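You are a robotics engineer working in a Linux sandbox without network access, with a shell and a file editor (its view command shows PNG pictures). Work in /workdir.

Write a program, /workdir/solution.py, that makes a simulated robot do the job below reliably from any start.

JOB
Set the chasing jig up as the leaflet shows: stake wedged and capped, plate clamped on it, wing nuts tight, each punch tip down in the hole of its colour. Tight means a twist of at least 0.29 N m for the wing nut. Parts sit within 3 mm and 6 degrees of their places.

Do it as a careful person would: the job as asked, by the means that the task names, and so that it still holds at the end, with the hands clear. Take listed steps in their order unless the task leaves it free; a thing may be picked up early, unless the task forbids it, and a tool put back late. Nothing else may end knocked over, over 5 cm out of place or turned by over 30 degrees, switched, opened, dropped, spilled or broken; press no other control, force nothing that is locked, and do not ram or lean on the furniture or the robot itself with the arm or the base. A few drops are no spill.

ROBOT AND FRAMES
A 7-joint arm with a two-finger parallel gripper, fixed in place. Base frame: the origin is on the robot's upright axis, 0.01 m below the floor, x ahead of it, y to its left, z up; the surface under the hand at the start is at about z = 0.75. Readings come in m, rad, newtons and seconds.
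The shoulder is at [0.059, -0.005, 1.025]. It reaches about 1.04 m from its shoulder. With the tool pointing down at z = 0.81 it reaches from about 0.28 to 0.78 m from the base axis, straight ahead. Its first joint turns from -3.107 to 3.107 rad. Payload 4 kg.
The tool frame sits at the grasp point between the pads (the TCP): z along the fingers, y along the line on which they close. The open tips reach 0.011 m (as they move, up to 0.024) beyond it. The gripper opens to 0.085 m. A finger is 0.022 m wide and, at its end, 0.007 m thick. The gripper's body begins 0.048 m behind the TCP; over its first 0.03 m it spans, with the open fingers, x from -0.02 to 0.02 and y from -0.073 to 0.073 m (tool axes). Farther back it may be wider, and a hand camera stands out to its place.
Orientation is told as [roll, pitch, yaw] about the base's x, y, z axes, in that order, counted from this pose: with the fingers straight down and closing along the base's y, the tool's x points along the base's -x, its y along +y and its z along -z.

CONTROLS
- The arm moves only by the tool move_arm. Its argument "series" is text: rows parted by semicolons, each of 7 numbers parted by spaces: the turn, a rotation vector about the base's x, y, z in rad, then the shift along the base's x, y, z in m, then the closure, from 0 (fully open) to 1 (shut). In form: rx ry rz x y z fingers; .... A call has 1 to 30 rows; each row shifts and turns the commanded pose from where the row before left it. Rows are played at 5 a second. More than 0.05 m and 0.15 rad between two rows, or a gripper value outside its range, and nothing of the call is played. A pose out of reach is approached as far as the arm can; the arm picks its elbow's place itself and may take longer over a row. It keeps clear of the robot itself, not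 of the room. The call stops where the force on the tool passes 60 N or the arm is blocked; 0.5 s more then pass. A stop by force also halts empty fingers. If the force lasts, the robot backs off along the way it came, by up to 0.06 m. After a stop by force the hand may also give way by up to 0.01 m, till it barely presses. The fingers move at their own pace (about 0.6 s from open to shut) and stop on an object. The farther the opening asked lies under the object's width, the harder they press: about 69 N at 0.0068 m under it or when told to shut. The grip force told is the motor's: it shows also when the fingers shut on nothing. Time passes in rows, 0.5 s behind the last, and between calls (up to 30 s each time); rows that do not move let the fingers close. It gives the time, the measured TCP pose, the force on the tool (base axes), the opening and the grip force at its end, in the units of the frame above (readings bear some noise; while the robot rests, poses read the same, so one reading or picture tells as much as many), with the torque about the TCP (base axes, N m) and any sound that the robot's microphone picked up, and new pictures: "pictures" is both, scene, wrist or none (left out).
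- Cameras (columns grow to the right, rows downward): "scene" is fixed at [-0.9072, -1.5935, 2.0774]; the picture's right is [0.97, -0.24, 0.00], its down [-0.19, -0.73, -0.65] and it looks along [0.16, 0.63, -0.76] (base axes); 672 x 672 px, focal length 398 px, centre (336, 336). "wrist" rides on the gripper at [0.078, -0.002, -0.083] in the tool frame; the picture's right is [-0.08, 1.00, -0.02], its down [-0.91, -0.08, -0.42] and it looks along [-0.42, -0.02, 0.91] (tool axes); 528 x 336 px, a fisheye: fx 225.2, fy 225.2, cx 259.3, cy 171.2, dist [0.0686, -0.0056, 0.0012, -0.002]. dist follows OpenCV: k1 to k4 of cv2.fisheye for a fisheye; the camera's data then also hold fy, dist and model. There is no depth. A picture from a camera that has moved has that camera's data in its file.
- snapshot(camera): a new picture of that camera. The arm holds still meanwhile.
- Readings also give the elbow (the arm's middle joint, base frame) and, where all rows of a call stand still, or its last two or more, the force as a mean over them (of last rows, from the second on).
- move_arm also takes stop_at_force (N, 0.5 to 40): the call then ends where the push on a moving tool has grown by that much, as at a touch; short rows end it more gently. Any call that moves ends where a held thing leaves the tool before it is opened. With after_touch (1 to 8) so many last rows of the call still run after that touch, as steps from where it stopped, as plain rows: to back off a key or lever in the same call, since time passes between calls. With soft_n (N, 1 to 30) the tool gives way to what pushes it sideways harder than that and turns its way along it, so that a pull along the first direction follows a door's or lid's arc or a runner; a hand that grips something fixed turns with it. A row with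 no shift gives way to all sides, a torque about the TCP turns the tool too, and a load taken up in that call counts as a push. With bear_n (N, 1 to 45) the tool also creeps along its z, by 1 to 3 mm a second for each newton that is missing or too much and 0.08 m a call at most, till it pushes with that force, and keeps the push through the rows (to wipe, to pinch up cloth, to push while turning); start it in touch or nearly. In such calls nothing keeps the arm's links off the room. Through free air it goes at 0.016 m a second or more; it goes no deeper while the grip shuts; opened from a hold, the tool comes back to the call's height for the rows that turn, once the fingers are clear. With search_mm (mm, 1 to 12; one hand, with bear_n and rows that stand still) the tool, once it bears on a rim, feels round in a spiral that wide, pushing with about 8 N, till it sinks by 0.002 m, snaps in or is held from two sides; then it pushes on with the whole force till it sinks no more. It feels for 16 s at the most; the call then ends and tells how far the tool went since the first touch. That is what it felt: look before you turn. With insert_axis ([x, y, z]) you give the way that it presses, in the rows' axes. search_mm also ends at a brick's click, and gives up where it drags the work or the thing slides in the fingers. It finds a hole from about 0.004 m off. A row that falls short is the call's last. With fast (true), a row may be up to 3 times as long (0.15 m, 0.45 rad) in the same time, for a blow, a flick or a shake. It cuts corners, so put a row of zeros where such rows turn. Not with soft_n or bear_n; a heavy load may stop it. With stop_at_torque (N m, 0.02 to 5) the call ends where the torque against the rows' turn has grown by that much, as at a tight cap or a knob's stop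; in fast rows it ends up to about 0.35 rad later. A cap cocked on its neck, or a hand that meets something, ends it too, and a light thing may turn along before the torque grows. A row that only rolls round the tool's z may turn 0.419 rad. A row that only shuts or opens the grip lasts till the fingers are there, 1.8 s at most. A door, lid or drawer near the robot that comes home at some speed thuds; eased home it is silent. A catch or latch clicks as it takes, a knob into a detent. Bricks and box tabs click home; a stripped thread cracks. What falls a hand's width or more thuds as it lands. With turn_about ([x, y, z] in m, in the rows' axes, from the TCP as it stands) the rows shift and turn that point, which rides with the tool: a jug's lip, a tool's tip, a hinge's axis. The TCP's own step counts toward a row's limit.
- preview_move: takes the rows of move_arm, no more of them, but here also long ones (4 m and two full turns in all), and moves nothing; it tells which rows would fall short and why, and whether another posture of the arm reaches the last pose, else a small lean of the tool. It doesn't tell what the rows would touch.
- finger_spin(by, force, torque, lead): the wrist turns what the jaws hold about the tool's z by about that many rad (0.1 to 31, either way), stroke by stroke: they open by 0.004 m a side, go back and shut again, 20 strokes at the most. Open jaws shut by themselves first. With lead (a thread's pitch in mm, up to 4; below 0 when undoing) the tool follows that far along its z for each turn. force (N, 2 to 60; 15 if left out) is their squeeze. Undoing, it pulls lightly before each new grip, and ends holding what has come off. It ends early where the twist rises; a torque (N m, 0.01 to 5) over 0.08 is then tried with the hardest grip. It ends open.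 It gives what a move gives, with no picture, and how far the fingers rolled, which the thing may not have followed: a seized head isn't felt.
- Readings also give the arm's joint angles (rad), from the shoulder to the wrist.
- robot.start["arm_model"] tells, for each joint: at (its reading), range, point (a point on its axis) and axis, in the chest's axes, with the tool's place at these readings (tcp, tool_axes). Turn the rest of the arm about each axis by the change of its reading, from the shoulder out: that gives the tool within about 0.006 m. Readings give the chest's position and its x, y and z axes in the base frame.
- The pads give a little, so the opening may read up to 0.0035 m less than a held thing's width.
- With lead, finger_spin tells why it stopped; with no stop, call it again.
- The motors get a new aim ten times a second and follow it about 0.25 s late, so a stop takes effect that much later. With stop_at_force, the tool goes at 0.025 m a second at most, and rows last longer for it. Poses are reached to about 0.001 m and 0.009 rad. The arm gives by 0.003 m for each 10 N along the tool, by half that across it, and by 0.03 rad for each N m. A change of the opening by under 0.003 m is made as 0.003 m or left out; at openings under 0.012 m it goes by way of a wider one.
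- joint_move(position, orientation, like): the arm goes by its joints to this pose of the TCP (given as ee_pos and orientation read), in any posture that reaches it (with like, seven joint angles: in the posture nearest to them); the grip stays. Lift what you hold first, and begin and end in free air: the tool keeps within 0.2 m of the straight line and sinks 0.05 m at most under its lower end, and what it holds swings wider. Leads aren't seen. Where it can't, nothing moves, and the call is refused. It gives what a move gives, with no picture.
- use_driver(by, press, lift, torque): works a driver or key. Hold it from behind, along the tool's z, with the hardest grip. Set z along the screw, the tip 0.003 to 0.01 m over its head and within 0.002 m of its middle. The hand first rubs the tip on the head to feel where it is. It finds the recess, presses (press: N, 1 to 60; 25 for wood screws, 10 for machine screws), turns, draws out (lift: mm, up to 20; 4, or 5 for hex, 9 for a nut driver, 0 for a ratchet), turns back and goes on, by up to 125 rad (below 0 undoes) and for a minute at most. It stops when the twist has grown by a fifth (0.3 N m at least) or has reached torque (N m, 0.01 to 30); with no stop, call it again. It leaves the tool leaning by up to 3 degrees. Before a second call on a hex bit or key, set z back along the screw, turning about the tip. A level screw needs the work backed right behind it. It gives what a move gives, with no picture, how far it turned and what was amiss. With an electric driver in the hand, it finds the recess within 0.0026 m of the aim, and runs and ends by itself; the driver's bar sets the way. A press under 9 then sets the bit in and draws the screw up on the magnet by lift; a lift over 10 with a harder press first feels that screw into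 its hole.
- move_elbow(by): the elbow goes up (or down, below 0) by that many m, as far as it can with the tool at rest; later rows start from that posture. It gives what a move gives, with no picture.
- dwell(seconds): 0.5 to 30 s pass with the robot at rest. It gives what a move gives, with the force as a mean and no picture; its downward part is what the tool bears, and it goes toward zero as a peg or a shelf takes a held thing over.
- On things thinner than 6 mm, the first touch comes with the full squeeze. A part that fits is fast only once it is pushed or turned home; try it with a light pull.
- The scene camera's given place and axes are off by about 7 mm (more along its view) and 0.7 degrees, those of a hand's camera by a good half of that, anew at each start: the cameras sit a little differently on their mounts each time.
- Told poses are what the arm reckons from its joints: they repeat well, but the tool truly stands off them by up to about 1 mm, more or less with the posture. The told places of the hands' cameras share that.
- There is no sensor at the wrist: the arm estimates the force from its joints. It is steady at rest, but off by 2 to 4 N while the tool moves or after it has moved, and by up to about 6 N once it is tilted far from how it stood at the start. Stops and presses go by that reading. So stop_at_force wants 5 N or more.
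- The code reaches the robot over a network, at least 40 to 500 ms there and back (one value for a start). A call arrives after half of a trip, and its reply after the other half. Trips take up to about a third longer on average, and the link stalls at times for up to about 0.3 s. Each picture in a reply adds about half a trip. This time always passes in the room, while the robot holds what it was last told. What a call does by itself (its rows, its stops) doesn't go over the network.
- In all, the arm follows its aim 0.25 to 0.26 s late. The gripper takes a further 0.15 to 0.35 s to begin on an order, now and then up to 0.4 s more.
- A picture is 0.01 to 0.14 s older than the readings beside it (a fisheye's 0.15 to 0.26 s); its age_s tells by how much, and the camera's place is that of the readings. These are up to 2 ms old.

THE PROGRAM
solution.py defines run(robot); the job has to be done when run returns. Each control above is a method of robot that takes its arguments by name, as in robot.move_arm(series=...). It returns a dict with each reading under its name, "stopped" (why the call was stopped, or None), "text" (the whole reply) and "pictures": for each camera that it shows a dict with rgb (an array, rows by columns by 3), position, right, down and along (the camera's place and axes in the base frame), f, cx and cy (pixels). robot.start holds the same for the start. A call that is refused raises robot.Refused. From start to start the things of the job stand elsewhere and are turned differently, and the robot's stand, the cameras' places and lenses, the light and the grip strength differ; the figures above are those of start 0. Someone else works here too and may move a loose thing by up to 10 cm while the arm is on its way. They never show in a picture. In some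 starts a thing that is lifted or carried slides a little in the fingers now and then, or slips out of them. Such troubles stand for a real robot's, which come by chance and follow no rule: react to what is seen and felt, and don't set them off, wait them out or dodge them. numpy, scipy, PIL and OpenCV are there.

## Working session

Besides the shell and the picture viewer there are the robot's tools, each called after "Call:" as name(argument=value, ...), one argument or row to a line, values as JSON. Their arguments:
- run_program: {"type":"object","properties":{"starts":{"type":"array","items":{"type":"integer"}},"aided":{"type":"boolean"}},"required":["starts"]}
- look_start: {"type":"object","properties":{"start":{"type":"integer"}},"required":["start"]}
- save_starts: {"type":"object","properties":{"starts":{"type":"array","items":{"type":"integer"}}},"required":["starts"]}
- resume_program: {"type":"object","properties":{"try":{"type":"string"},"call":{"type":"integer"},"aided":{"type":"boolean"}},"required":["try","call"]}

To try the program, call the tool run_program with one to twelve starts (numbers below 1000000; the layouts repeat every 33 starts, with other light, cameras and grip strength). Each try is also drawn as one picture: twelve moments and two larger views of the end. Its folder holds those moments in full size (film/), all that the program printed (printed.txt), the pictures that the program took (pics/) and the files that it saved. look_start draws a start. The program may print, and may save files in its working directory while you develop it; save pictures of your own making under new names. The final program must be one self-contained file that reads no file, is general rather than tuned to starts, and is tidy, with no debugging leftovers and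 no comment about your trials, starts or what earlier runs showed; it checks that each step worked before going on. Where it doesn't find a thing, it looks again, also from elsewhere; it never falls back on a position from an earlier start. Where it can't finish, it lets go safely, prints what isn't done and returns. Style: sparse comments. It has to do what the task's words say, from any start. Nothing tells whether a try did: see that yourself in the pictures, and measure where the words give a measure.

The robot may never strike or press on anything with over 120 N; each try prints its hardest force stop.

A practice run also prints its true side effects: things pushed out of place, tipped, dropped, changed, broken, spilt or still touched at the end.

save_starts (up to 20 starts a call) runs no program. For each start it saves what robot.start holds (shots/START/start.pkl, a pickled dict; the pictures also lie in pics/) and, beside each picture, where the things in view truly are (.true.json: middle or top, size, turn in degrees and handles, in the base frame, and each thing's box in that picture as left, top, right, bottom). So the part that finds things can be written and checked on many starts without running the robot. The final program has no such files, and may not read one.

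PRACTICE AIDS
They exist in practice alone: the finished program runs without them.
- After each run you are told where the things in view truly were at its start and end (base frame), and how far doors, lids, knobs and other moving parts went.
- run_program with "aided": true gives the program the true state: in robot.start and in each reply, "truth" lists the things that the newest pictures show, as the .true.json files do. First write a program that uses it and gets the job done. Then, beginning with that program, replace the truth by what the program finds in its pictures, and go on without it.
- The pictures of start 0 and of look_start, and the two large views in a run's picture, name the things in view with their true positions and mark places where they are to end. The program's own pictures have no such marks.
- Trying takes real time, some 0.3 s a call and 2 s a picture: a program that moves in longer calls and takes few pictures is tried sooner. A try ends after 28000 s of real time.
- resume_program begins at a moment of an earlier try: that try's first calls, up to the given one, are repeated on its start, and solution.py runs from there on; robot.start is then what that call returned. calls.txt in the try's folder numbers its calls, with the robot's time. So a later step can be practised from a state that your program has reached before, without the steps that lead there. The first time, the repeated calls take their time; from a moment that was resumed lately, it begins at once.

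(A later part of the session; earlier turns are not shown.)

View /workdir/pics/m.png

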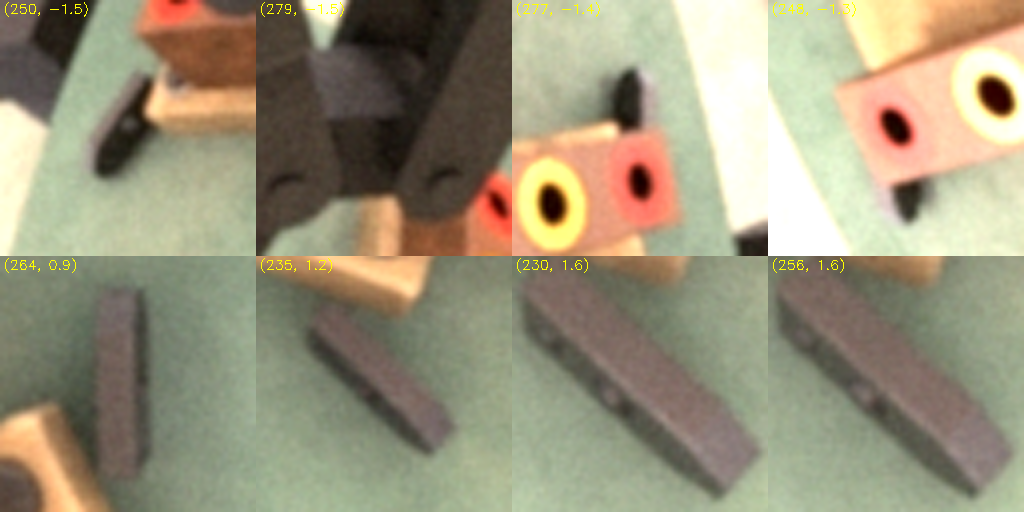

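```bash
cd /workdir && wc -l src/*.py && cat src/f_bench.py src/j_job.py
```

```text
  196 src/a_geom.py
  148 src/b_parts.py
  216 src/c_pictures.py
  112 src/d_see.py
  206 src/e_arm.py
  165 src/f_bench.py
  179 src/g_plan.py
  191 src/h_look.py
  263 src/i_handle.py
  256 src/j_job.py
 1932 total


# ---------------------------------------------------------------- the bench

WALL, EASEL, ALIKE = 1.0, 0.34, 0.6
SLOTS = (-64.5, -21.5, 21.5, 64.5)


def opened(mask, radius):
    return cv2.morphologyEx(mask.astype(np.uint8), cv2.MORPH_OPEN, disc(int(radius / CELL))) > 0


def colour_at(points, views, keep):
    """The chroma of the more strongly coloured of the looks that the views had at some points."""
    colours = []
    for view in views:
        uv = view.project(points)
        seen = keep(points, view.eye) & (sample(view.clear, uv) > 0.99)
        if seen.mean() > 0.5:
            colours.append(np.median(chroma(sample(view.rgb, uv[seen])), axis=0) - view.optics.green)
    return np.median(sorted(colours, key=norm)[len(colours) // 2:], axis=0) if colours else np.zeros(2)


def band_colour(punch, views, keep):
    points = apply(punch.T, np.outer([68, 71, 74], EZ) * PUNCH.mm)
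    return colour_at(points, [view for view in views if abs(unit(view.eye - points[2]) @ punch.T[:3, 2]) < 0.92], keep)


def rating(thing, views, keep):
    """From about 0.7 up, the views show the thing there."""
    support, contrast, colour = agreement(thing.kind.shape, thing.T, views, keep)
    if thing.kind is PUNCH:
        return support + np.clip(norm(band_colour(thing, views, keep)) - 0.35, -0.3, 0.3)
    warmth = colour[0] - colour[1]
    off_colour = {STAKE: warmth - 0.25, DOG: warmth - 0.2, CAP: 0.4 - warmth}.get(thing.kind, 0)
    return support + contrast / 2 - np.clip(3 * off_colour, 0, 0.6)


def refined(kind, poses, views, keep):
    """The rating of the thing that fits best near one of some guessed poses, and that thing."""
    things = [Thing(kind, settle(kind, T, views, keep)) for T in poses]
    return max(((rating(thing, views, keep), thing) for thing in things), key=lambda pair: pair[0])


def has_room(thing, others):
    """Whether a thing could be there without sharing its place with another."""
    points = apply(thing.T, thing.kind.shape.points * 0.8 + thing.kind.middle * 0.2)
    return not any(other.kind.shape.contains(apply(inv(other.T), points)).mean() > 0.03 for other in others)


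class Bench:
    """What is known of the table: the jig with the parts on it, loose things, and the heights of all else."""

    def __init__(self, jig, views):
        self.jig, self.z = jig, jig[2, 3]
        self.grid = level_grid(jig[:3, 3], 0.85, CELL)
        self.placed, self.loose = [Thing(JIG, jig)], []
        rings = [apply(jig, lifted(circle(10.5, x, y, 8), RACK_TOP) * JIG.mm) for x, y in HOLES]
        self.ring_colours = unit(np.array([colour_at(ring, views, unhidden(self.placed)) for ring in rings]))
        self.chart(views)

    def others(self, thing=None):
        return [other for other in self.placed + self.loose if other is not thing]

    def file(self, thing, among):
        """Lists a thing among the placed or the loose ones."""
        for things in (self.placed, self.loose):
            things[:] = [other for other in things if other is not thing]
        among.append(thing)

    def cells(self, points):
        return (points[..., :2] - self.grid[0, 0, :2]) / CELL

    def at(self, image, points):
        i, j = np.clip(np.round(self.cells(points)).astype(int), 0, len(image) - 1).T
        return image[i, j]

    def chart(self, views, afresh=True):
        """Maps the table top. Beyond it stands a wall, what is broad slopes like the leaflet, and the rest is low."""
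        odd, weight = top_view(views, self.grid, solids_of(self.others()), lambda view, uv: sample(view.oddness, uv)[..., None])
        covered = cv2.dilate(self.relief(self.others()), disc(4)) > self.z
        odd = self.odd = np.fmin(np.select([covered, weight > 0.004], [0, odd[..., 0]], np.nan), np.nan if afresh else self.odd)
        plain = opened(odd < 1.1, 0.016) | covered
        labels, _ = ndimage.label(plain | (norm(self.grid - apply(self.jig, EX * 0.1)) < 0.34))
        top = np.argwhere(plain & (labels == self.at(labels, self.jig[:3, 3])))
        corners = cv2.boxPoints(cv2.minAreaRect(top.astype(np.float32)))
        self.table, aisle = np.zeros((2, *odd.shape), np.uint8)
        fill(self.table, corners, 1)
        fill(aisle, np.vstack([corners, corners - self.jig[:2, 0] / CELL]), 1)
        odd = np.where(self.table, odd, 0)
        beyond = (ndimage.distance_transform_edt(aisle == 0) * CELL > 0.07) & (norm(self.grid[..., :2]) > 0.6)
        broad, low = opened(~opened(odd < 1.1, 0.008), 0.05), opened(odd > 2.5, 0.012)
        self.bulky = opened(low, 0.02) | broad | beyond
        self.clutter = np.float32(self.z + np.select([beyond, broad, low], [WALL, self.ramp(broad), 0.05]))

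    def ramp(self, area):
        """Heights that rise from the front edge of an area behind the jig, more steeply than the leaflet does."""
        back, side, _ = np.moveaxis(apply(inv(self.jig), self.grid), 2, 0)
        lanes, area = ((side - side.min()) / 0.01).astype(int), area & (back > 0.17)
        front = np.ones(lanes.max() + 1)
        np.minimum.at(front, lanes[area], back[area])
        depth = back - ndimage.minimum_filter(front, 13)[lanes]
        return np.where(depth < 0, 0.1, np.minimum(0.006 + 2 * depth, EASEL))

    def relief(self, things):
        heights = np.zeros(self.grid.shape[:2], np.float32)
        for solid in sorted(solids_of(things), key=lambda solid: solid[:, 2].max()):
            fill(heights, self.cells(solid), solid[:, 2].max())
        return heights

    def likeness(self, punch, views):
        """How like the colour of each hole's ring a punch's band is, from -1 to 1; zeros where no band shows."""
        colour = band_colour(punch, views, unhidden(self.others(punch)))
        return self.ring_colours @ unit(colour) * (norm(colour) > 0.45)

    def match_punches(self, views):
        """Shares the free holes out among the loose punches, and counts those that got one."""
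        punches = [thing for thing in self.loose if thing.kind is PUNCH]
        free = [all(thing.hole != hole for thing in self.placed) for hole in range(len(HOLES))]
        table = np.reshape([self.likeness(punch, best_views(views, punch.middle, 8)) * free for punch in punches], (-1, len(free)))
        holes = {i: hole for i, hole in zip(*linear_sum_assignment(-table.clip(0))) if table[i, hole] > ALIKE}
        for i, punch in enumerate(punches):
            punch.hole = holes.get(i)
        return len(holes)

    def find(self, kind, views, centre, half, area, count, known):
        """Ratings and things of a kind that may lie in an area near a point; what is mostly hidden counts for little."""
        keep = unhidden(known)
        for T in guesses(kind, views, centre, half, known, functools.partial(self.at, area), count):
            near = best_views(views, apply(T, kind.middle))
            score, thing = refined(kind, [T], near, keep)
            shown = max((keep(apply(thing.T, kind.hull), view.eye).mean() for view in near), default=0)
            yield score - 2 * max(0, 0.55 - shown), thing

    def sightings(self, thing, views, centre, reach, least):
        """Where a thing may be, on any level patch near a point, the likeliest first."""
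        known, found = self.others(thing), []
        relief, near = np.maximum(self.relief(known), self.z), norm(self.grid[..., :2] - centre[:2]) < reach
        for z in np.unique(relief[near]):
            if (opened(relief == z, 0.014) & near).any():
                found += [(score + 0.2 * (z > self.z + MM), seen) for score, seen in
                          self.find(thing.kind, views, np.r_[centre[:2], z], reach, (relief == z) & near, 3, known)]
        found = sorted((pair for pair in found if pair[0] > least and has_room(pair[1], known)), key=lambda pair: -pair[0])
        for score, seen in found[:1]: log('sighted', thing.kind.name, reach, round(score, 2), describe(seen), round((seen.floor - self.z) / MM), terr(seen))  #D
        return [seen for _, seen in found]

    def take_stock(self, views, least):
        """Finds the things that are still on the table, the large ones first."""
        wanted = {kind: kind.count - sum(thing.kind is kind for thing in self.placed) for kind in KINDS}
        self.loose, left = [], dict(wanted)
        for group in ((PLATE, STAND, KEEPER), (CAP, STAKE), (WEDGE, DOG, NUT), (PUNCH,)):
            self.chart(views)
            area = cv2.dilate(self.table, np.ones((121, 121))) if PLATE in group else self.table
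            area = (area > 0) & (self.relief(self.others()) < self.z) & ~(self.bulky & (NUT in group or PUNCH in group))
            found = [pair for kind in group if left[kind] > 0
                     for pair in self.find(kind, views, self.jig[:3, 3], 0.7, area, left[kind] + 4, self.others())]
            for score, thing in sorted(found, key=lambda pair: -pair[0]):
                if score > least and left[thing.kind] > 0 and has_room(thing, self.others()):
                    left[thing.kind] -= 1
                    self.loose.append(thing)
                    thing.score = score  #D
                    if thing.kind is STAND:
                        self.loose += [Thing(PUNCH, thing.T @ pose(np.array([x, 0, 6]) * STAND.mm)) for x in SLOTS]
            left[PUNCH] = wanted[PUNCH] - self.match_punches(views)
        self.chart(views)


# ---------------------------------------------------------------- the job

STAKE_SEAT, WEDGE_SEAT, CAP_SEAT, PLATE_SEAT, PUNCH_SEAT = 32, -19, 96, 112.5, BOARD_TOP
DOG_TOP, HUB = POST_TOP + 9.8, 14.8
# The twist to aim at and the least to accept, in N m; both allow for the error of the torque reading.
TWIST, TIGHT = 0.6, 0.45
TRIES = 10


class Job(Handler):
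    def seat(self, x, y, z, frame=np.eye(4)):
        return self.bench.jig @ frame @ pose(np.array([x, y, z]) * JIG.mm)

    def nearest(self, things, kind, T):
        things = [thing for thing in things if thing.kind is kind]
        if not things:
            self.survey()
            raise Trouble(f"no {kind.name} was found")
        return min(things, key=lambda thing: norm(thing.middle - T[:3, 3]))

    def fetch(self, thing, goals, way=-EZ):
        """Takes a thing in a grasp that suits one of the goals, and gives that goal."""
        for _ in range(4):
            self.inspect(thing)
            move = self.plan(thing, goals, way)
            if not move:
                self.drag(thing)
                continue
            grasp, target, final = move
            self.take(thing, grasp)
            if final:
                return target
            self.set_down(target)
        raise Trouble(f"the {thing.kind.name} could not be taken the right way")

    def confirm(self, thing, goal):
        """Checks that a thing sits in its place, with further looks if the first leaves doubt."""
        bench, view = self.bench, self.arm.look()
        for _ in range(3):
            score, seen = refined(thing.kind, [goal], [view], unhidden(bench.others(thing)))
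            log('confirm', thing.kind.name, round(score, 2), ((seen.T - goal)[:3, 3] / MM).round(1), terr(Thing(thing.kind, goal)))  #D
            draw(view, [Thing(thing.kind, goal)])  #D
            if score > 0.45 and norm((seen.T - goal)[:3, 3]) < 0.003:
                thing.T = goal
                return bench.file(thing, bench.placed)
            self.shunned.append(view.tool)
            view = self.look_at(apply(goal, thing.kind.middle), (0.19, 0.24), lambda ray: 8 * (ray[2] + 0.75) ** 2, thing)
        raise Trouble(f"the {thing.kind.name} is not in its place")

    def fit_part(self, kind, goals, depth):
        self.fit_thing(self.nearest(self.bench.loose, kind, goals[0]), goals, depth)

    def fit_thing(self, thing, goals, depth):
        goal = self.fetch(thing, goals)
        self.insert(goal, -EZ, depth * JIG.mm)
        self.let_go()
        self.confirm(thing, goal)

    def push(self, thing, options, past, force):
        """Pushes a thing with the side of the shut fingers; an option is a cost, the point to end at, and the way."""
        arm, moves = self.arm, []
        for (cost, end, way), yaw, tilt in itertools.product(options, (0, np.pi), np.arange(-10, 41, 10) * DEG):
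            R = rot(EZ * bearing(way)) @ rot(-EY * tilt) @ hand(yaw)
            T = pose(end - R @ [0.011 * np.sign(R[:, 0] @ way), 0, tip_reach(0)], R)
            cost += abs(tilt - (10 * DEG if thing.kind is WEDGE else 0)) * 3 + self.dislike(T)
            moves.append((cost, [(shifted(T, way * by), 0, 1) for by in (0.004, -0.026)], (T, way)))
        _, move = self.terrain(thing).cheapest(moves)
        if not move:
            raise Trouble(f"there is no room to push the {thing.kind.name}")
        T, way = move
        arm.jaws(0)
        self.travel(shifted(T, -way * 0.026), T)
        arm.settle(shifted(T, -way * 0.025))
        left = arm.press(T, way, force, past, 0.002)
        log('pushed', thing.kind.name, round(left / MM, 1), arm.force, 'lean', round(lean(T) / DEG))  #D
        arm.move(-way * 0.015)
        arm.move(EZ * 0.04)
        arm.jaws(0.06)
        return left

    def stake(self):
        self.fit_part(STAKE, spun(self.seat(0, 0, STAKE_SEAT), (0, np.pi)), BLOCK_TOP - STAKE_SEAT)

    def feed_wedge(self):
        goal, way = self.seat(-34, 0, SLOT_FLOOR + 1), self.bench.jig[:3, 0]
        wedge = self.nearest(self.bench.loose, WEDGE, goal)
        self.fetch(wedge, [goal], way)
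        self.insert(goal, unit(way - 0.035 * EZ), 66 * JIG.mm)
        self.let_go()
        self.bench.file(wedge, self.bench.placed)

    def drive_wedge(self):
        goal = self.seat(WEDGE_SEAT, 0, SLOT_FLOOR)
        wedge = self.nearest(self.bench.placed, WEDGE, goal)
        if self.push(wedge, [(0, apply(goal, np.array([-60.5, 0, 9]) * JIG.mm), goal[:3, 0])], 0.012, 9) > 0.004:
            raise Trouble("the wedge did not go home")
        self.confirm(wedge, goal)

    def cap(self):
        self.fit_part(CAP, spun(self.seat(0, 0, CAP_SEAT), ALL_ROUND), 9)

    def lay_plate(self):
        goals = spun(self.seat(0, 0, PLATE_SEAT), ALL_ROUND)
        plate = self.nearest(self.bench.loose, PLATE, goals[0])
        goal = self.fetch(plate, goals)
        self.carry(shifted(goal, EZ * 0.05), goal)
        keep_case(self, self.arm.look())  #D
        log('plate', terr(Thing(PLATE, self.arm.tool @ self.held.hold)), self.arm.gap, self.arm.tool[:3, 2])  #D
        self.check_grip()
        left = self.arm.press(self.held.tool_for(goal), -EZ, 6, 0.0)
        log('plate down', round(left / MM, 1), self.arm.force)  #D
        if left > 0.012:
            raise Trouble("the plate did not come down on the cap")
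        self.let_go()
        self.bench.file(plate, self.bench.placed)

    def centre_plate(self):
        bench, goal = self.bench, self.seat(0, 0, PLATE_SEAT)
        plate = self.nearest(bench.placed, PLATE, goal)
        for tolerance in np.array([1.2, 1.4, 1.6, 2, 2.4]) * MM:
            self.arm.jaws(OPEN)
            view = self.look_down(goal[:3, 3], (0.22, 0.26))
            score, seen = refined(PLATE, [shifted(goal, by) for by in (ORIGIN, *lifted(circle(0.006, n=6), 0))],
                                  [view], unhidden(bench.others(plate)))
            off, plate.T = (seen.T - goal)[:3, 3], seen.T
            log('plate at', round(score, 2), (off / MM).round(1), terr(seen))  #D
            if score < 0.5:
                break
            if norm(off) < tolerance:
                return
            self.push(plate, [(20 * (1 + unit(off) @ way), goal[:3, 3] + (EZ * 11 - way * 79.2) * JIG.mm, way) for way in ANY], 0, 8)
        raise Trouble("the plate is not centred")

    def dog(self, post):
        self.fit_part(DOG, [self.seat(STUD, 0, POST_TOP, post)], STUD_TOP - POST_TOP)

    def nut_on_stud(self, nut, view, post):
        """Sees how a nut on its stud is turned, and gives its height above the dog."""
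        seat, keep = self.seat(STUD, 0, DOG_TOP, post), unhidden(self.bench.others(nut))
        poses = [Fit(NUT.shape, [view], lambda x: seat @ flat(x[:3], x[3]), [0, 0, height, yaw],
                     [0.0002, 0.0002, 0.004, 0.2], (6, 4, 3, 2), keep).T for height in (0, 0.004, 0.008) for yaw in ALL_ROUND[:12]]
        score, T = max(((agreement(NUT.shape, T, [view], keep)[0], T) for T in poses), key=lambda pair: pair[0])
        log('on stud', round(score, 2), ((T - seat)[:3, 3] / MM).round(1), terr(Thing(NUT, T)))  #D
        draw(view, [Thing(NUT, T)])  #D
        if score < 0.35:
            raise Trouble("the wing nut is not seen on its stud")
        nut.T = T
        return (T - seat)[2, 3]

    def start_nut(self, post):
        goals = spun(self.seat(STUD, 0, STUD_TOP - 4, post), ALL_ROUND)
        nut = self.nearest(self.bench.loose, NUT, goals[0])
        self.fetch(nut, goals)
        self.insert(min(goals, key=lambda T: abs(posture(self.held.tool_for(T))[6] - 1.5)), -EZ, 4 * JIG.mm)
        self.arm.twist(-np.pi, bear_n=4, stop_at_torque=0.5)
        self.let_go()
        self.nut_on_stud(nut, self.arm.look(), post)
        self.bench.file(nut, self.bench.placed)

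    def tighten_nut(self, post):
        """Turns a nut by its hub in half turns; once it bites, the pads' edges drive the wings."""
        arm, wide = self.arm, 39 * NUT.mm + 0.012
        spot = self.seat(STUD, 0, DOG_TOP + 3, post)[:3, 3] + EZ * tip_reach(HUB * NUT.mm)
        nut = self.nearest(self.bench.placed, NUT, pose(spot))
        first = (yaw_of(nut.T) - bearing(spot)) % np.pi
        T = pose(spot, hand(bearing(spot) + np.pi / 2 + first))
        arm.jaws(wide)
        self.travel(shifted(T, EZ * 0.03), T)
        self.nut_on_stud(nut, arm.look(), post)
        idle = [arm.torque]
        if abs(nut.T[:3, 0] @ T[:3, 0]) > 0.2 or not arm.line(T, stop_at_force=9):
            raise Trouble("the fingers did not get round the wing nut")
        for stroke in [first] + [np.pi] * 20:
            arm.settle(pose(spot, hand(bearing(-arm.tool[:3, 0]))))
            idle.append(arm.torque)
            arm.jaws(0.004)
            free = arm.twist(-stroke, stop_at_torque=0.4)
            log('stroke', round(stroke, 1), free, round(arm.torque - np.mean(idle), 2), round(arm.gap / MM, 1), arm.joints[[0, 6]])  #D
            if not free or arm.torque > np.mean(idle) + 0.35:
                break
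            arm.jaws(wide)
            arm.twist(np.pi)
        twists = [0, 0]
        while min(twists[-2:]) < TWIST and len(twists) < 26:
            arm.twist(-3 * DEG)
            twists.append(arm.torque - np.mean(idle))
        log('twists', np.round(twists, 2))  #D
        borne = arm.torque
        arm.jaws(wide)
        borne -= arm.torque
        log('borne', round(borne, 2))  #D
        arm.move(EZ * 0.03)
        if self.nut_on_stud(nut, arm.look(), post) > 0.004 or borne < TIGHT:
            raise Trouble("the wing nut is not tight")

    def punch(self, hole):
        goals = spun(self.seat(*HOLES[hole], PUNCH_SEAT), ALL_ROUND)
        punch = self.nearest([thing for thing in self.bench.loose if thing.hole == hole], PUNCH, goals[0])
        self.fit_thing(punch, goals, RACK_TOP - PUNCH_SEAT)

    def steps(self):
        steps = [("find the jig", self.find_jig), ("find the parts", self.survey), ("set the stake", self.stake),
                 ("feed the wedge", self.feed_wedge), ("drive the wedge", self.drive_wedge), ("cap the stake", self.cap),
                 ("lay the plate", self.lay_plate), ("centre the plate", self.centre_plate)]
        steps += [(f"set dog {i}", functools.partial(self.dog, post)) for i, post in enumerate(POSTS, 1)]
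        for i, post in enumerate(POSTS, 1):
            steps += [(f"start wing nut {i}", functools.partial(self.start_nut, post)),
                      (f"tighten wing nut {i}", functools.partial(self.tighten_nut, post))]
        return steps + [(f"rack punch {i + 1}", functools.partial(self.punch, i)) for i in range(len(HOLES))]

    def attempt(self, step):
        """Does a step, and after a trouble puts things straight and does it again."""
        trouble, self.shunned = None, []
        for failures in range(TRIES):
            self.leniency = 0.02 * failures
            try:
                if self.held:
                    self.put_back()
                if isinstance(trouble, Gone):
                    self.find_again(trouble.thing)
                return step()
            except Trouble as error:
                trouble = error
                log('TROUBLE', error)  #D
        raise trouble

    def withdraw(self):
        """Sets down whatever is held, and lifts the hand clear."""
        arm = self.arm
        if self.held:
            with contextlib.suppress(Trouble):
                self.put_back()
        if self.held:
            arm.move(-EZ * (arm.tool[2, 3] - self.bench.z), stop_at_force=6)
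            self.let_go()
        arm.line(above(arm.aim, arm.aim[2, 3] + 0.14))


def run(robot):
    robot = Spy(robot)  #D
    job = Job(robot)
    steps = job.steps()
    steps = dev_begin(job, steps)  #D
    try:
        while steps:
            dev_step(job, steps)  #D
            job.attempt(steps[0][1])
            del steps[0]
        print("The chasing jig is set up.")
    except Exception as trouble:
        log(traceback.format_exc(-2))  #D
        print(f"Stopped because {trouble}. Not done: {', '.join(name for name, _ in steps)}.")
    job.withdraw()
    dev_end(job)  #D
```

```bash
cd /workdir && cat src/h_look.py src/i_handle.py
```

```text
# ---------------------------------------------------------------- getting about and looking

SURVEY = [(-0.1, 0.15), (0, 0.38), (0.22, 0.36), (0.2, 0.1), (0.2, -0.15), (0.24, -0.38), (0, -0.42), (-0.1, -0.2)]
CALIBRATION = [(50, 0), (90, 25), (130, 0), (180, -22), (230, 0), (270, 25), (310, 0)]
TUCKED = (0.1, 0, 1.45, 0, 1.5)
# Slanting views: how many, the height to aim at, the axis to look across, and the turns to tell apart.
SLANTS = {STAKE: (2, 18, ORIGIN, range(0, 180, 15)), WEDGE: (1, 9, EX, (0, 180)), NUT: (1, 10, EY, ()), PUNCH: (0, 77, ORIGIN, ())}


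def lookalikes(thing):
    """The poses that look much like a thing's own from above."""
    kind, T = thing.kind, thing.T
    if upright(T):
        return [turned(T, EZ * turn * DEG, thing.middle) for turn in SLANTS[kind][3]]
    spot = flat(np.r_[thing.middle[:2], thing.floor], bearing(T[:3, 2]))
    return [spot @ rest for rest, _ in kind.rests[1:]]


class Scout:
    """Moves the hand over the bench and keeps the knowledge of it up to date."""

    def __init__(self, robot):
        self.arm, self.held, self.shunned, self.leniency = Arm(robot), None, [], 0.0
        self.camera = inv(self.arm.tool) @ self.arm.view().camera()

    def eye_pose(self, R, point, distance):
        """The tool pose with these axes from which the camera sees a point clear of the fingers, and the ray."""
        ray = R @ self.camera[:3, :3] @ rot(EX * 12 * DEG)[:, 2]
        return pose(point - distance * ray - R @ self.camera[:3, 3], R), ray

    def look_from_high(self, R, point, distance):
        T = self.eye_pose(R, point, distance)[0]
        if np.isfinite(strain(T)):
            self.arm.swing(posture(T), T)
        return self.arm.look()

    def find_jig(self):
        """Finds the jig, and from views all round it the size of things and the camera's true place."""
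        arm, view = self.arm, self.arm.view()
        JIG.resize(1)
        top = (norm(chroma(view.rgb) - view.table_colour()) < 0.1) & (view.clear > 0)
        spots = view.on_level(np.argwhere(top)[:, ::-1], 0.745)
        ahead = bearing(np.unique(np.round(spots[norm(spots[:, :2]) < 0.85] / 0.03), axis=0).sum(axis=0))
        for swing, yaw in itertools.product((0, 0.35, -0.35, 0.7, -0.7), (180, 130)):
            toward = ahead + swing
            view = self.look_from_high(hand(toward + yaw * DEG, -10 * DEG), heading(toward) * 0.48 + EZ * 0.78, 0.36)
            fits = [Fit(JIG.shape, [view], sized_pose, guess, [0.02, 0.02, 0.003, 0.1, 0.1], (8, 6, 4, 3))
                    for guess in jig_guesses(view, 0.745)]
            fit = max(fits, key=lambda fit: fit.quality, default=None)
            if fit and fit.quality > 0.65:
                break
        else:
            raise Trouble("the jig was not found")
        centre = apply(sized_pose(fit.x), [0, -0.03, 0.08])
        self.views = [view] + [self.look_from_high(hand(bearing(centre) + yaw * DEG, pitch * DEG), centre,
                                                   0.28 if pitch else 0.24) for yaw, pitch in CALIBRATION]
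        fit = Fit(JIG.shape, self.views, sized_pose, np.r_[fit.x, np.zeros(6)],
                  [0.01, 0.01, 0.02, 0.05, 0.05] + [0.004] * 3 + [0.007] * 3, (10, 8, 6, 4, 3, 2, 2), calibrate=True)
        if fit.quality < 0.7:
            raise Trouble("the views of the jig do not agree")
        arm.optics.mount = fit.x[5:]
        arm.optics.green = np.median([view.table_colour() for view in self.views], axis=0)
        self.camera = inv(view.tool) @ view.camera()
        for kind in KINDS:
            kind.resize(fit.x[4])
        self.bench = Bench(flat(fit.x[:3], fit.x[3]), self.views)

    def terrain(self, thing=None):
        return Terrain(self.bench, self.bench.others(thing), body_points(self.camera[:3, 3]))

    def dislike(self, T):
        """A cost for poses like those where something went wrong."""
        return sum(1.5 for bad in self.shunned if norm((T - bad)[:3, 3]) < 0.08 and np.trace(T[:3, :3].T @ bad[:3, :3]) > 2.8)

    def route(self, T, later, terrain):
        """The lowest way across for the hand and its load: a pose above the present one, postures, and a pose above T."""
        def too_near(stops):
            for a, b in zip(stops, stops[1:]):
                for q in np.linspace(a, b, int(norm((b - a) * [0.8, 0.7, 0.4, 0.5, 0.3, 0.3, 0.15]) / 0.02) + 2):
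                    yield terrain.depth(apply(tool_at(q), points), 1) > -0.02

        arm, points = self.arm, np.vstack([finger_points(round(self.arm.gap / MM)), terrain.body])
        if self.held:
            points = np.vstack([points, apply(self.held.hold, self.held.thing.kind.hull)])
        heights = np.arange(min(arm.aim[2, 3], T[2, 3], self.bench.z + 0.36), self.bench.z + 0.45, 0.02)
        for inward, height in itertools.product((0, 0.4, 1), heights):
            A, B = above(arm.aim, height), above(T, height)
            a, b = posture_like(A, arm.joints), posture(B, T, *later)
            tucked = [q + inward * (np.r_[q[0], TUCKED, q[6]] - q) for q in (a, b)]
            stops = [a, *(tucked if inward else level_way(a, b) if self.held else ()), b]
            if not any(too_near(stops)):
                break
        # A hand that already stands too near something may leave by the highest way.
        return A, None if any(itertools.dropwhile(bool, too_near(stops))) else stops[1:], B

    def travel(self, T, *later):
        """Up, across and down to T, in a posture that suits the later poses too."""
        arm = self.arm
        A, stops, B = self.route(T, later, self.terrain(self.held and self.held.thing))
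        if not (stops and arm.line(A) and all(map(arm.swing, stops[:-1])) and arm.swing(stops[-1], B) and (B is T or arm.line(T))):
            log('no way', bool(stops), arm.reply['stopped'])  #D
            self.shunned.append(T)
            raise Trouble("the way was not free")

    def look_at(self, point, distances, ray_cost, thing=None):
        """Takes a picture of a point from the handiest place."""
        terrain, sight, options = self.terrain(), self.terrain(thing), []
        for yaw, pitch, (rank, distance) in itertools.product(ALL_ROUND, np.arange(-50, 51, 10) * DEG, enumerate(distances)):
            T, ray = self.eye_pose(hand(yaw, pitch), point, distance)
            line = point - np.outer(np.arange(0.02, 0.16, 0.008), ray)
            blocked = 3 * (sight.depth(line, 0) > 0) + (sight.depth(line, 1) > 0) + 0.4 * (sight.depth(line, 2) > 0)
            turn = abs(wrap(yaw - bearing(point) - np.pi) - self.arm.joints[6])
            cost = ray_cost(ray) + 0.5 * rank + 0.15 * turn + self.dislike(T) + (blocked if thing else 0)
            options.append((cost, [(shifted(T, -0.015 * EZ), self.arm.gap, 0.5), (T, self.arm.gap, 1)], T))
        _, T = terrain.cheapest(options)
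        if T is None:
            raise Trouble("there is no place to look from")
        self.travel(T)
        return self.arm.look()

    def look_down(self, point, distances=(0.2, 0.25, 0.3), thing=None):
        return self.look_at(point, distances, lambda ray: 8 * (1 + ray[2]), thing)

    def look_aslant(self, thing, earlier=()):
        def cost(ray):
            seen_before = any(unit(ray[:2]) @ unit((thing.middle - view.eye)[:2]) > 0.85 for view in earlier)
            return 8 * (ray[2] + 0.6) ** 2 + 4 * seen_before + 2 * (ray @ thing.T[:3, :3] @ crosswise) ** 2

        _, height, crosswise, _ = SLANTS[thing.kind]
        return self.look_at(apply(thing.T, EZ * height * thing.kind.mm), (0.17, 0.21, 0.26), cost, thing)

    def survey(self):
        """Looks over the whole table and lists the loose things."""
        bench, views = self.bench, []
        self.arm.jaws(OPEN)
        for x, y in SURVEY:
            with contextlib.suppress(Trouble):
                views.append(self.look_down(apply(bench.jig, [x, y, 0]), (0.33, 0.29, 0.4, 0.46)))
                bench.chart(self.views + views)
        self.shunned += [view.tool for view in views]
        self.views = views
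        bench.take_stock(views, 0.52 - self.leniency)
        log('stock', [(t.kind.name, t.hole if t.kind is PUNCH else round(t.score, 2)) for t in bench.loose])  #D

    def look_close(self, thing):
        """Finds a thing from close above its place, and gives the view."""
        view = self.look_down(thing.middle, (0.24, 0.28) if thing.kind is PLATE else (0.18, 0.22, 0.27), thing)
        found = self.bench.sightings(thing, [view], thing.middle, 0.04, 0.72 - 1.5 * self.leniency)
        if not found:
            raise Gone(thing)
        thing.T = found[0].T
        self.bench.chart([view], afresh=False)
        return view

    def inspect(self, thing):
        """Finds a loose thing's exact pose; what the view from above leaves open, slanting ones tell."""
        kind, keep = thing.kind, unhidden(self.bench.others(thing))
        if kind is PUNCH and upright(thing.T):
            return self.inspect_punch(thing, keep)
        views = [self.look_close(thing)]
        if kind in SLANTS and lookalikes(thing):
            for _ in range(SLANTS[kind][0]):
                views.append(self.look_aslant(thing, views[1:]))
            thing.T = refined(kind, lookalikes(thing), views, keep)[1].T
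            log('  slant', describe(thing), terr(thing))  #D

    def inspect_punch(self, punch, keep):
        view = self.look_aslant(punch)
        score, seen = refined(PUNCH, [punch.T], [view], keep)
        log('punch', round(score, 2), self.bench.likeness(punch, [view]).round(2), terr(seen))  #D
        punch.T = seen.T
        if score < 0.55 or self.bench.likeness(punch, [view])[punch.hole] < ALIKE:
            self.survey()
            raise Trouble("the punch is not where it was")

    def find_again(self, thing):
        """Looks for a thing round the place where it last was, and then over the whole table."""
        centre, views, tried = np.r_[thing.middle[:2], self.bench.z], [], []
        self.arm.jaws(OPEN)
        for x, y in [(0, 0), *circle(0.045, n=3)]:
            with contextlib.suppress(Trouble):
                views.append(self.look_down(centre + [x, y, 0], (0.27, 0.32, 0.38)))
            for seen in self.bench.sightings(thing, views, centre, 0.16, 0.62 - self.leniency)[:4]:
                if all(norm(seen.middle - spot) > 0.02 for spot in tried):
                    thing.T = seen.T
                    tried.append(seen.middle)
                    with contextlib.suppress(Trouble):
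                        return self.look_close(thing)
        self.survey()


# ---------------------------------------------------------------- taking and putting

# Tilts from which a wing nut that is let go drops onto its foot, with their costs.
NUT_TILTS = [(0, 0), (15 * DEG, 0.8), (24 * DEG, 2)]
SLID = 0.28


def lean(T):
    return np.arccos(np.clip(-T[2, 2], -1, 1))


def way_in(T, height):
    """The poses by which the hand comes down to T; fingers that lie one above the other end along themselves."""
    back = shifted(T, -T[:3, 2] * (0.025 if abs(T[2, 1]) > 0.1 else 0))
    return [raised(back, back[2, 3] + height), back, T]


def spun(T, turns):
    return [T @ flat(ORIGIN, turn) for turn in turns]


class Handler(Scout):
    """Takes loose things, and puts them down or into their places."""

    def room_round(self, thing, level):
        """For each cell, how far it is from the table's edge and from anything else that stands above a level."""
        bench = self.bench
        free = np.maximum(bench.clutter, bench.relief(bench.others(thing))) <= level + 2 * MM
        return ndimage.distance_transform_edt(free & (bench.table > 0)) * CELL

    def free_spots(self, thing):
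        """A few clear places on the table, in easy reach and not far from a thing."""
        bench = self.bench
        room = self.room_round(thing, bench.z) - thing.kind.radius
        cost = (120 * np.maximum(0.13 - room, 0) ** 2 + 1.2 * norm(bench.grid - thing.middle) + 99 * (room < 0.015)
                + 16 * np.maximum(abs(norm(bench.grid[..., :2]) - 0.56) - 0.08, 0))
        return [(cost[i, j], bench.grid[i, j]) for i, j in peaks(-cost, 41, -50)[:5]]

    def best_move(self, terrain, grasps, targets, way, limit=np.inf):
        """The cost, and the grasp and target, of the easiest move; `targets(grasp)` gives costs and poses."""
        def taking(grasp):
            stations = [(T, grasp.opening, weight) for T, weight in zip(way_in(grasp.tool, 0.05)[::-1], (1, 0.1, 0.3))]
            return terrain.cheapest([(grasp.cost + self.dislike(grasp.tool), stations, None)], limit + 1)[0]

        def putting(grasp, cost, target):
            T = target @ inv(grasp.hold)
            return (cost + lean(T) + 8 * max(0, lean(T) - 55 * DEG) + self.dislike(T),
                    [(T, grasp.width + 0.01, 1), (shifted(T, -0.06 * way), grasp.width, 0.3)], (grasp, target))

        best = None
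        for grasp in sorted(grasps, key=lambda grasp: grasp.cost):
            cost = taking(grasp) if grasp.cost < limit else limit
            if cost < limit:
                limit, move = terrain.cheapest([putting(grasp, cost + extra, T) for extra, T in targets(grasp)], limit)
                best = move or best
        return limit, best

    def plan(self, thing, goals, way):
        """A grasp and where to take the thing: to one of its goals, or first to where it can be taken better."""
        def on_table(R):
            return [(cost, resting(kind, rot(EZ * yaw) @ R, spot), heading(bearing(spot)))
                    for cost, spot in spots for yaw in ALL_ROUND[::2]]

        def righted(grasp):
            axis = unit(np.cross(grasp.hold[2, :3], -EZ))
            return [(cost + extra + 0.7 * norm(ahead @ T[:3, :3] - like_goal) * (len(goals) == 1), T)
                    for tilt, extra in (NUT_TILTS if kind is NUT else [(0, 0)]) for cost, T, ahead in on_table(rot(axis * tilt))]

        def crosswise(grasp):
            axis = unit(thing.T[:3, 2] - 0.01 * grasp.tool[:3, 2])
            level = rot(unit(np.cross(axis, EZ)) * max(0, -np.arcsin(axis[2]))) @ thing.T[:3, :3]
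            return [(cost + 3 * abs(ahead @ T[:3, 2]), T) for cost, T, ahead in on_table(level)]

        terrain, kind = self.terrain(thing), thing.kind
        cost, move = self.best_move(terrain, grasps(thing, True), lambda _: [(0, goal) for goal in goals], way)
        log('plan', kind.name, round(cost, 2))  #D
        if cost < 5 + 4 * thing.moves:
            return *move, True
        spots, final, like_goal = self.free_spots(thing), True, heading(bearing(goals[0][:3, 3])) @ goals[0][:3, :3]
        detours = [(righted, 1.5)] * (kind is not PUNCH) + [(crosswise, 6 + 4 * thing.moves)] * (not upright(thing.T))
        for targets, price in detours:
            total, detour = self.best_move(terrain, grasps(thing, False), targets, -EZ, cost - price)
            if detour:
                cost, move, final = total, detour, False
                log('  detour', targets.__name__, round(cost, 2))  #D
        return move and (*move, final)

    def drag(self, thing):
        """Draws a low thing out of a tight place under the tips of the shut fingers."""
        arm, room, top = self.arm, self.room_round(thing, thing.floor), thing.middle + EZ * (thing.middle[2] - thing.floor)
        paths = [top + np.outer(np.linspace(0, 0.06, 7), way) for way in ANY]
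        paths = [(self.bench.at(room, path), path[-1]) for path in paths]
        options, leans = [], np.array([0, -15, 15, -30, 30]) * DEG
        for (widths, end), yaw, pitch, roll in itertools.product(paths, ALL_ROUND[::2], leans, leans[:3]):
            if widths.min() > min(widths[0] - CELL, thing.kind.radius):
                R = hand(yaw, pitch, roll)
                A, B = (pose(spot - R[:, 2] * tip_reach(0), R) for spot in (top, end))
                cost = 40 * max(0, 0.1 - widths[-1]) + 10 * abs(norm(end[:2]) - 0.56) + 3 * lean(A) + self.dislike(A)
                options.append((cost, [(A, 0, 1), (B, 0, 0.5)], (A, end - top)))
        _, move = self.terrain(thing).cheapest(options)
        if not move or top[2] - thing.floor > 0.055:
            raise Trouble(f"the {thing.kind.name} can't be taken where it lies")
        T, shift = move
        arm.jaws(0)
        self.travel(shifted(T, EZ * 0.02), T)
        self.shunned.append(T)
        left = arm.press(T, -EZ, 5, 0.008)
        if left < 0.008:
            arm.play([arm.aim] * 8 + between(arm.aim, shifted(arm.aim, shift), 0.004), bear_n=9, insert_axis=[0, 0, -1])
        log('dragged', thing.kind.name, round(left / MM, 1), (shift / MM).round(), 'lean', round(lean(T) / DEG), arm.force)  #D
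        arm.move(EZ * 0.03)
        self.find_again(thing)

    def take(self, thing, grasp):
        arm, kind, keep = self.arm, thing.kind, unhidden(self.bench.others(thing))
        self.travel(way_in(grasp.tool, 0.04)[0], grasp.tool)
        arm.jaws(grasp.opening)
        score, seen = refined(kind, [thing.T], [arm.look()], keep)
        log('hover', kind.name, round(score, 2), ((seen.middle - thing.middle) / MM).round(1), terr(seen))  #D
        if score < 0.4 or norm(seen.middle - thing.middle) > 0.005:
            self.shunned.append(grasp.tool)
            raise Gone(thing)
        shift = (seen.middle - thing.middle) * [0.6, 0.6, 0]
        thing.T, path = shifted(thing.T, shift), way_in(shifted(grasp.tool, shift), 0.04)
        if not (arm.play(path[1:], stop_at_force=9) and self.pinch(thing, grasp._replace(tool=path[-1]))):
            self.shunned.append(grasp.tool)
            arm.play(way_in(arm.aim, 0.04)[1::-1])
            raise Trouble(f"the {kind.name} was not gripped")
        if kind not in (PLATE, PUNCH):
            held, view = self.held, arm.look()
            hold = self.held.hold  #D
            held.hold = held.first_hold = self.seen_hold(view, held.hold, (0.7, 0.4, 0.05, 0.1, 0.1, 1.5), (4, 3, 2))[1]
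            held.shape = imprint(kind.shape, view.tool @ held.hold, view, keep)
            self.held.ref = (_calls[0], hold)  #D
            log('ref', ((self.held.hold - hold)[:3, 3] / MM).round(1), terr(Thing(kind, arm.tool @ self.held.hold)))  #D
        arm.move(EZ * (0.055 if kind is PUNCH else 0.015), 0.008)
        if overreach(arm.aim) and (arm.aim - arm.tool)[2, 3] > 0.004:
            # At full stretch the shoulder lifts a load only once it is drawn in.
            arm.move(EZ * 0.01 - heading(bearing(thing.middle)) * 0.07, 0.005, stop_at_force=12)
        self.check_grip()

    def pinch(self, thing, grasp):
        """Shuts the fingers on a thing, feeling for the table first where they must reach right down to it."""
        arm = self.arm
        arm.settle(grasp.tool)
        lowest = apply(grasp.tool, finger_points(round(grasp.width / MM)))[:, 2].min()
        if thing.kind is NUT and lowest < thing.floor + 1.5 * MM:
            arm.jaws(grasp.width + 0.008)
            arm.move(-EZ * 0.006, 0.001, stop_at_force=5)
            log('touch', round((arm.tool - grasp.tool)[2, 3] / MM, 1), arm.force)  #D
        hold = inv(arm.tool) @ grasp.tool @ grasp.hold
        arm.jaws(grasp.width - (0.005 if thing.kind is CAP else 0.012))
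        log('gripped', thing.kind.name, round((arm.gap - grasp.width) / MM, 1), arm.reply['grip_force'], 'lean', round(lean(arm.tool) / DEG))  #D
        if -0.0036 < arm.gap - grasp.width < (0.008 if thing.kind is PLATE else 0.0038):
            self.held = Held(thing, hold, min(arm.gap, grasp.width), arm.tool)
        else:
            arm.jaws(max(grasp.opening, arm.gap + 0.008))
        return self.held

    def check_grip(self):
        arm, held = self.arm, self.held
        if "left the tool" in (arm.reply["stopped"] or "") or arm.gap < max(held.width - 0.004, 0.0005):
            raise Trouble(f"the {held.thing.kind.name} slipped")

    def seen_hold(self, view, guess, spread, reaches):
        """Merit and result of fitting the held thing; the spread is in mm and degrees across, along the grip and up."""
        def place(x):
            return shifted(turned(view.tool @ guess, axes @ x[3:], pads), axes @ x[:3])

        pads = apply(view.tool, EZ * (tip_reach(view.gap) - 0.005))
        axes = rot(EZ * (bearing(view.tool[:3, 1]) - np.pi / 2))
        shape, keep = self.held.shape, unhidden(self.bench.others(self.held.thing))
        fit = Fit(shape, [view], place, np.zeros(6), np.multiply(spread, [MM] * 3 + [DEG] * 3), reaches, keep)
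        return fit.quality + agreement(shape, fit.T, [view], keep)[0], inv(view.tool) @ fit.T

    def reseat(self, view, proof=SLID):
        """Sees where the held thing has slid to, if that fits the view better than its first hold by so much."""
        self.check_grip()
        held, kind = self.held, self.held.thing.kind
        held.hold = held.first_hold
        keep_case(self, view)  #D
        still = self.seen_hold(view, held.hold, (0.5,) * 6, (3, 2))[0]
        sagged = [shifted(turned(held.hold, EY * tilt * DEG, EZ * 0.015), -view.tool[2, :3] * sag * MM)
                  for sag in range(0, 19 if kind in (STAKE, PUNCH) else 10, 3) for tilt in ((0, -7, 7) if kind is PUNCH else (0,))]
        merit, hold = max((self.seen_hold(view, guess, (1, 0.3, 3, 0.3, 4, 0.3), (8, 6, 4, 3, 2)) for guess in sagged),
                          key=lambda pair: pair[0])
        log('reseat', held.thing.kind.name, round(still, 2), round(merit, 2), (view.tool[:3, :3] @ apply(hold - held.hold, held.thing.kind.middle) / MM).round(1), (rotvec(hold @ inv(held.hold)) / DEG).round(1), terr(Thing(held.thing.kind, view.tool @ held.hold)), 'gap', round((view.gap - held.width) / MM, 1))  #D
        if merit > still + proof:
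            held.hold = hold
            log('   SLID', terr(Thing(held.thing.kind, view.tool @ held.hold)))  #D
        held.thing.T = view.tool @ held.hold
        draw(view, [held.thing])  #D

    def carry(self, *targets):
        """Takes the held thing to the first of some poses."""
        self.travel(*map(self.held.tool_for, targets))

    def put_back(self):
        """Returns whatever is still in the fingers to where it was taken."""
        arm, held = self.arm, self.held
        arm.play([arm.aim] * 3)
        if arm.gap < OPEN * (1 - arm.closure) + (0.0015 if arm.closure < 1 else 0.0005):
            held.thing.T, self.held = arm.tool @ held.hold, None
            log('DROPPED', held.thing.kind.name, 'at', held.thing.middle - self.bench.z * EZ, 'from', held.origin[:2, 3])  #D
            raise Gone(held.thing)
        if held.thing.kind is PUNCH and upright(held.origin):
            self.insert(held.origin, -EZ, 45 * PUNCH.mm)
        else:
            self.travel(shifted(held.taken_at, EZ * 0.04), held.taken_at)
            arm.press(held.taken_at, -EZ, 6, 0)
        self.let_go()
        held.thing.T = held.origin

    def let_go(self):
        arm, thing = self.arm, self.held.thing
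        thing.T, self.held = arm.tool @ self.held.hold, None
        arm.jaws(arm.gap + 0.011)
        hover, back, _ = way_in(arm.aim, 0.04)
        arm.line(back, 0.005)
        arm.line(hover, 0.015)

    def set_down(self, target):
        self.carry(shifted(target, EZ * 0.02), target)
        self.reseat(self.arm.look())
        self.arm.press(self.held.tool_for(target), -EZ, 6, 0.003)
        self.held.thing.moves += 1
        log('set down', round((self.arm.tool - self.held.tool_for(target))[2, 3] / MM, 1))  #D
        self.let_go()

    def jig_shift(self, view, point):
        """By how much the jig near a point seems shifted from where the arm now stands."""
        hidden = unhidden(self.bench.others(self.bench.placed[0]))
        fit = Fit(JIG.shape, [view], lambda x: shifted(self.bench.jig, x), np.zeros(3), np.array([0.5, 0.5, 0.1]) * MM, (4, 3, 2),
                  lambda points, eye: (norm(points - point) < 0.1) & hidden(points, eye))
        log('jig shift', (fit.x / MM).round(1), round(fit.quality, 2))  #D
        return fit.x

    def insert(self, goal, way, depth):
        """Feeds the held thing along a way to its goal; it enters its seat a depth before that."""
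        arm, held = self.arm, self.held
        # A thing that has sagged in the fingers comes home early.
        slack = 0.003 if held.thing.kind is WEDGE else 0.45 * depth
        self.carry(shifted(goal, -way * (depth + max(slack, 0.015))), goal)
        for proof in (SLID, 0, np.inf):
            view = arm.look()
            self.reseat(view, proof)
            home = held.tool_for(shifted(goal, self.jig_shift(view, goal[:3, 3] - way * depth)))
            arm.line(shifted(home, -way * (depth + 0.004)), 0.01)
            arm.settle(shifted(home, -way * (depth + 0.003)))
            left = arm.press(home, way, 8, 0.002)
            log('pressed', round(left / MM, 1), ((arm.tool - home)[:3, 3] / MM).round(1), arm.force)  #D
            self.check_grip()
            if left > min(slack, 0.003):
                arm.play([arm.aim] * 2, bear_n=10, search_mm=3, insert_axis=way.tolist())
                left = arm.press(home, way, 10, 0.002)
                log('searched', round(left / MM, 1), ((arm.tool - home)[:3, 3] / MM).round(1), arm.force)  #D
                self.check_grip()
            if left < slack:
                return
            arm.move(-way * (depth - left + 0.01), 0.004)
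        raise Trouble(f"the {held.thing.kind.name} did not go in")
```

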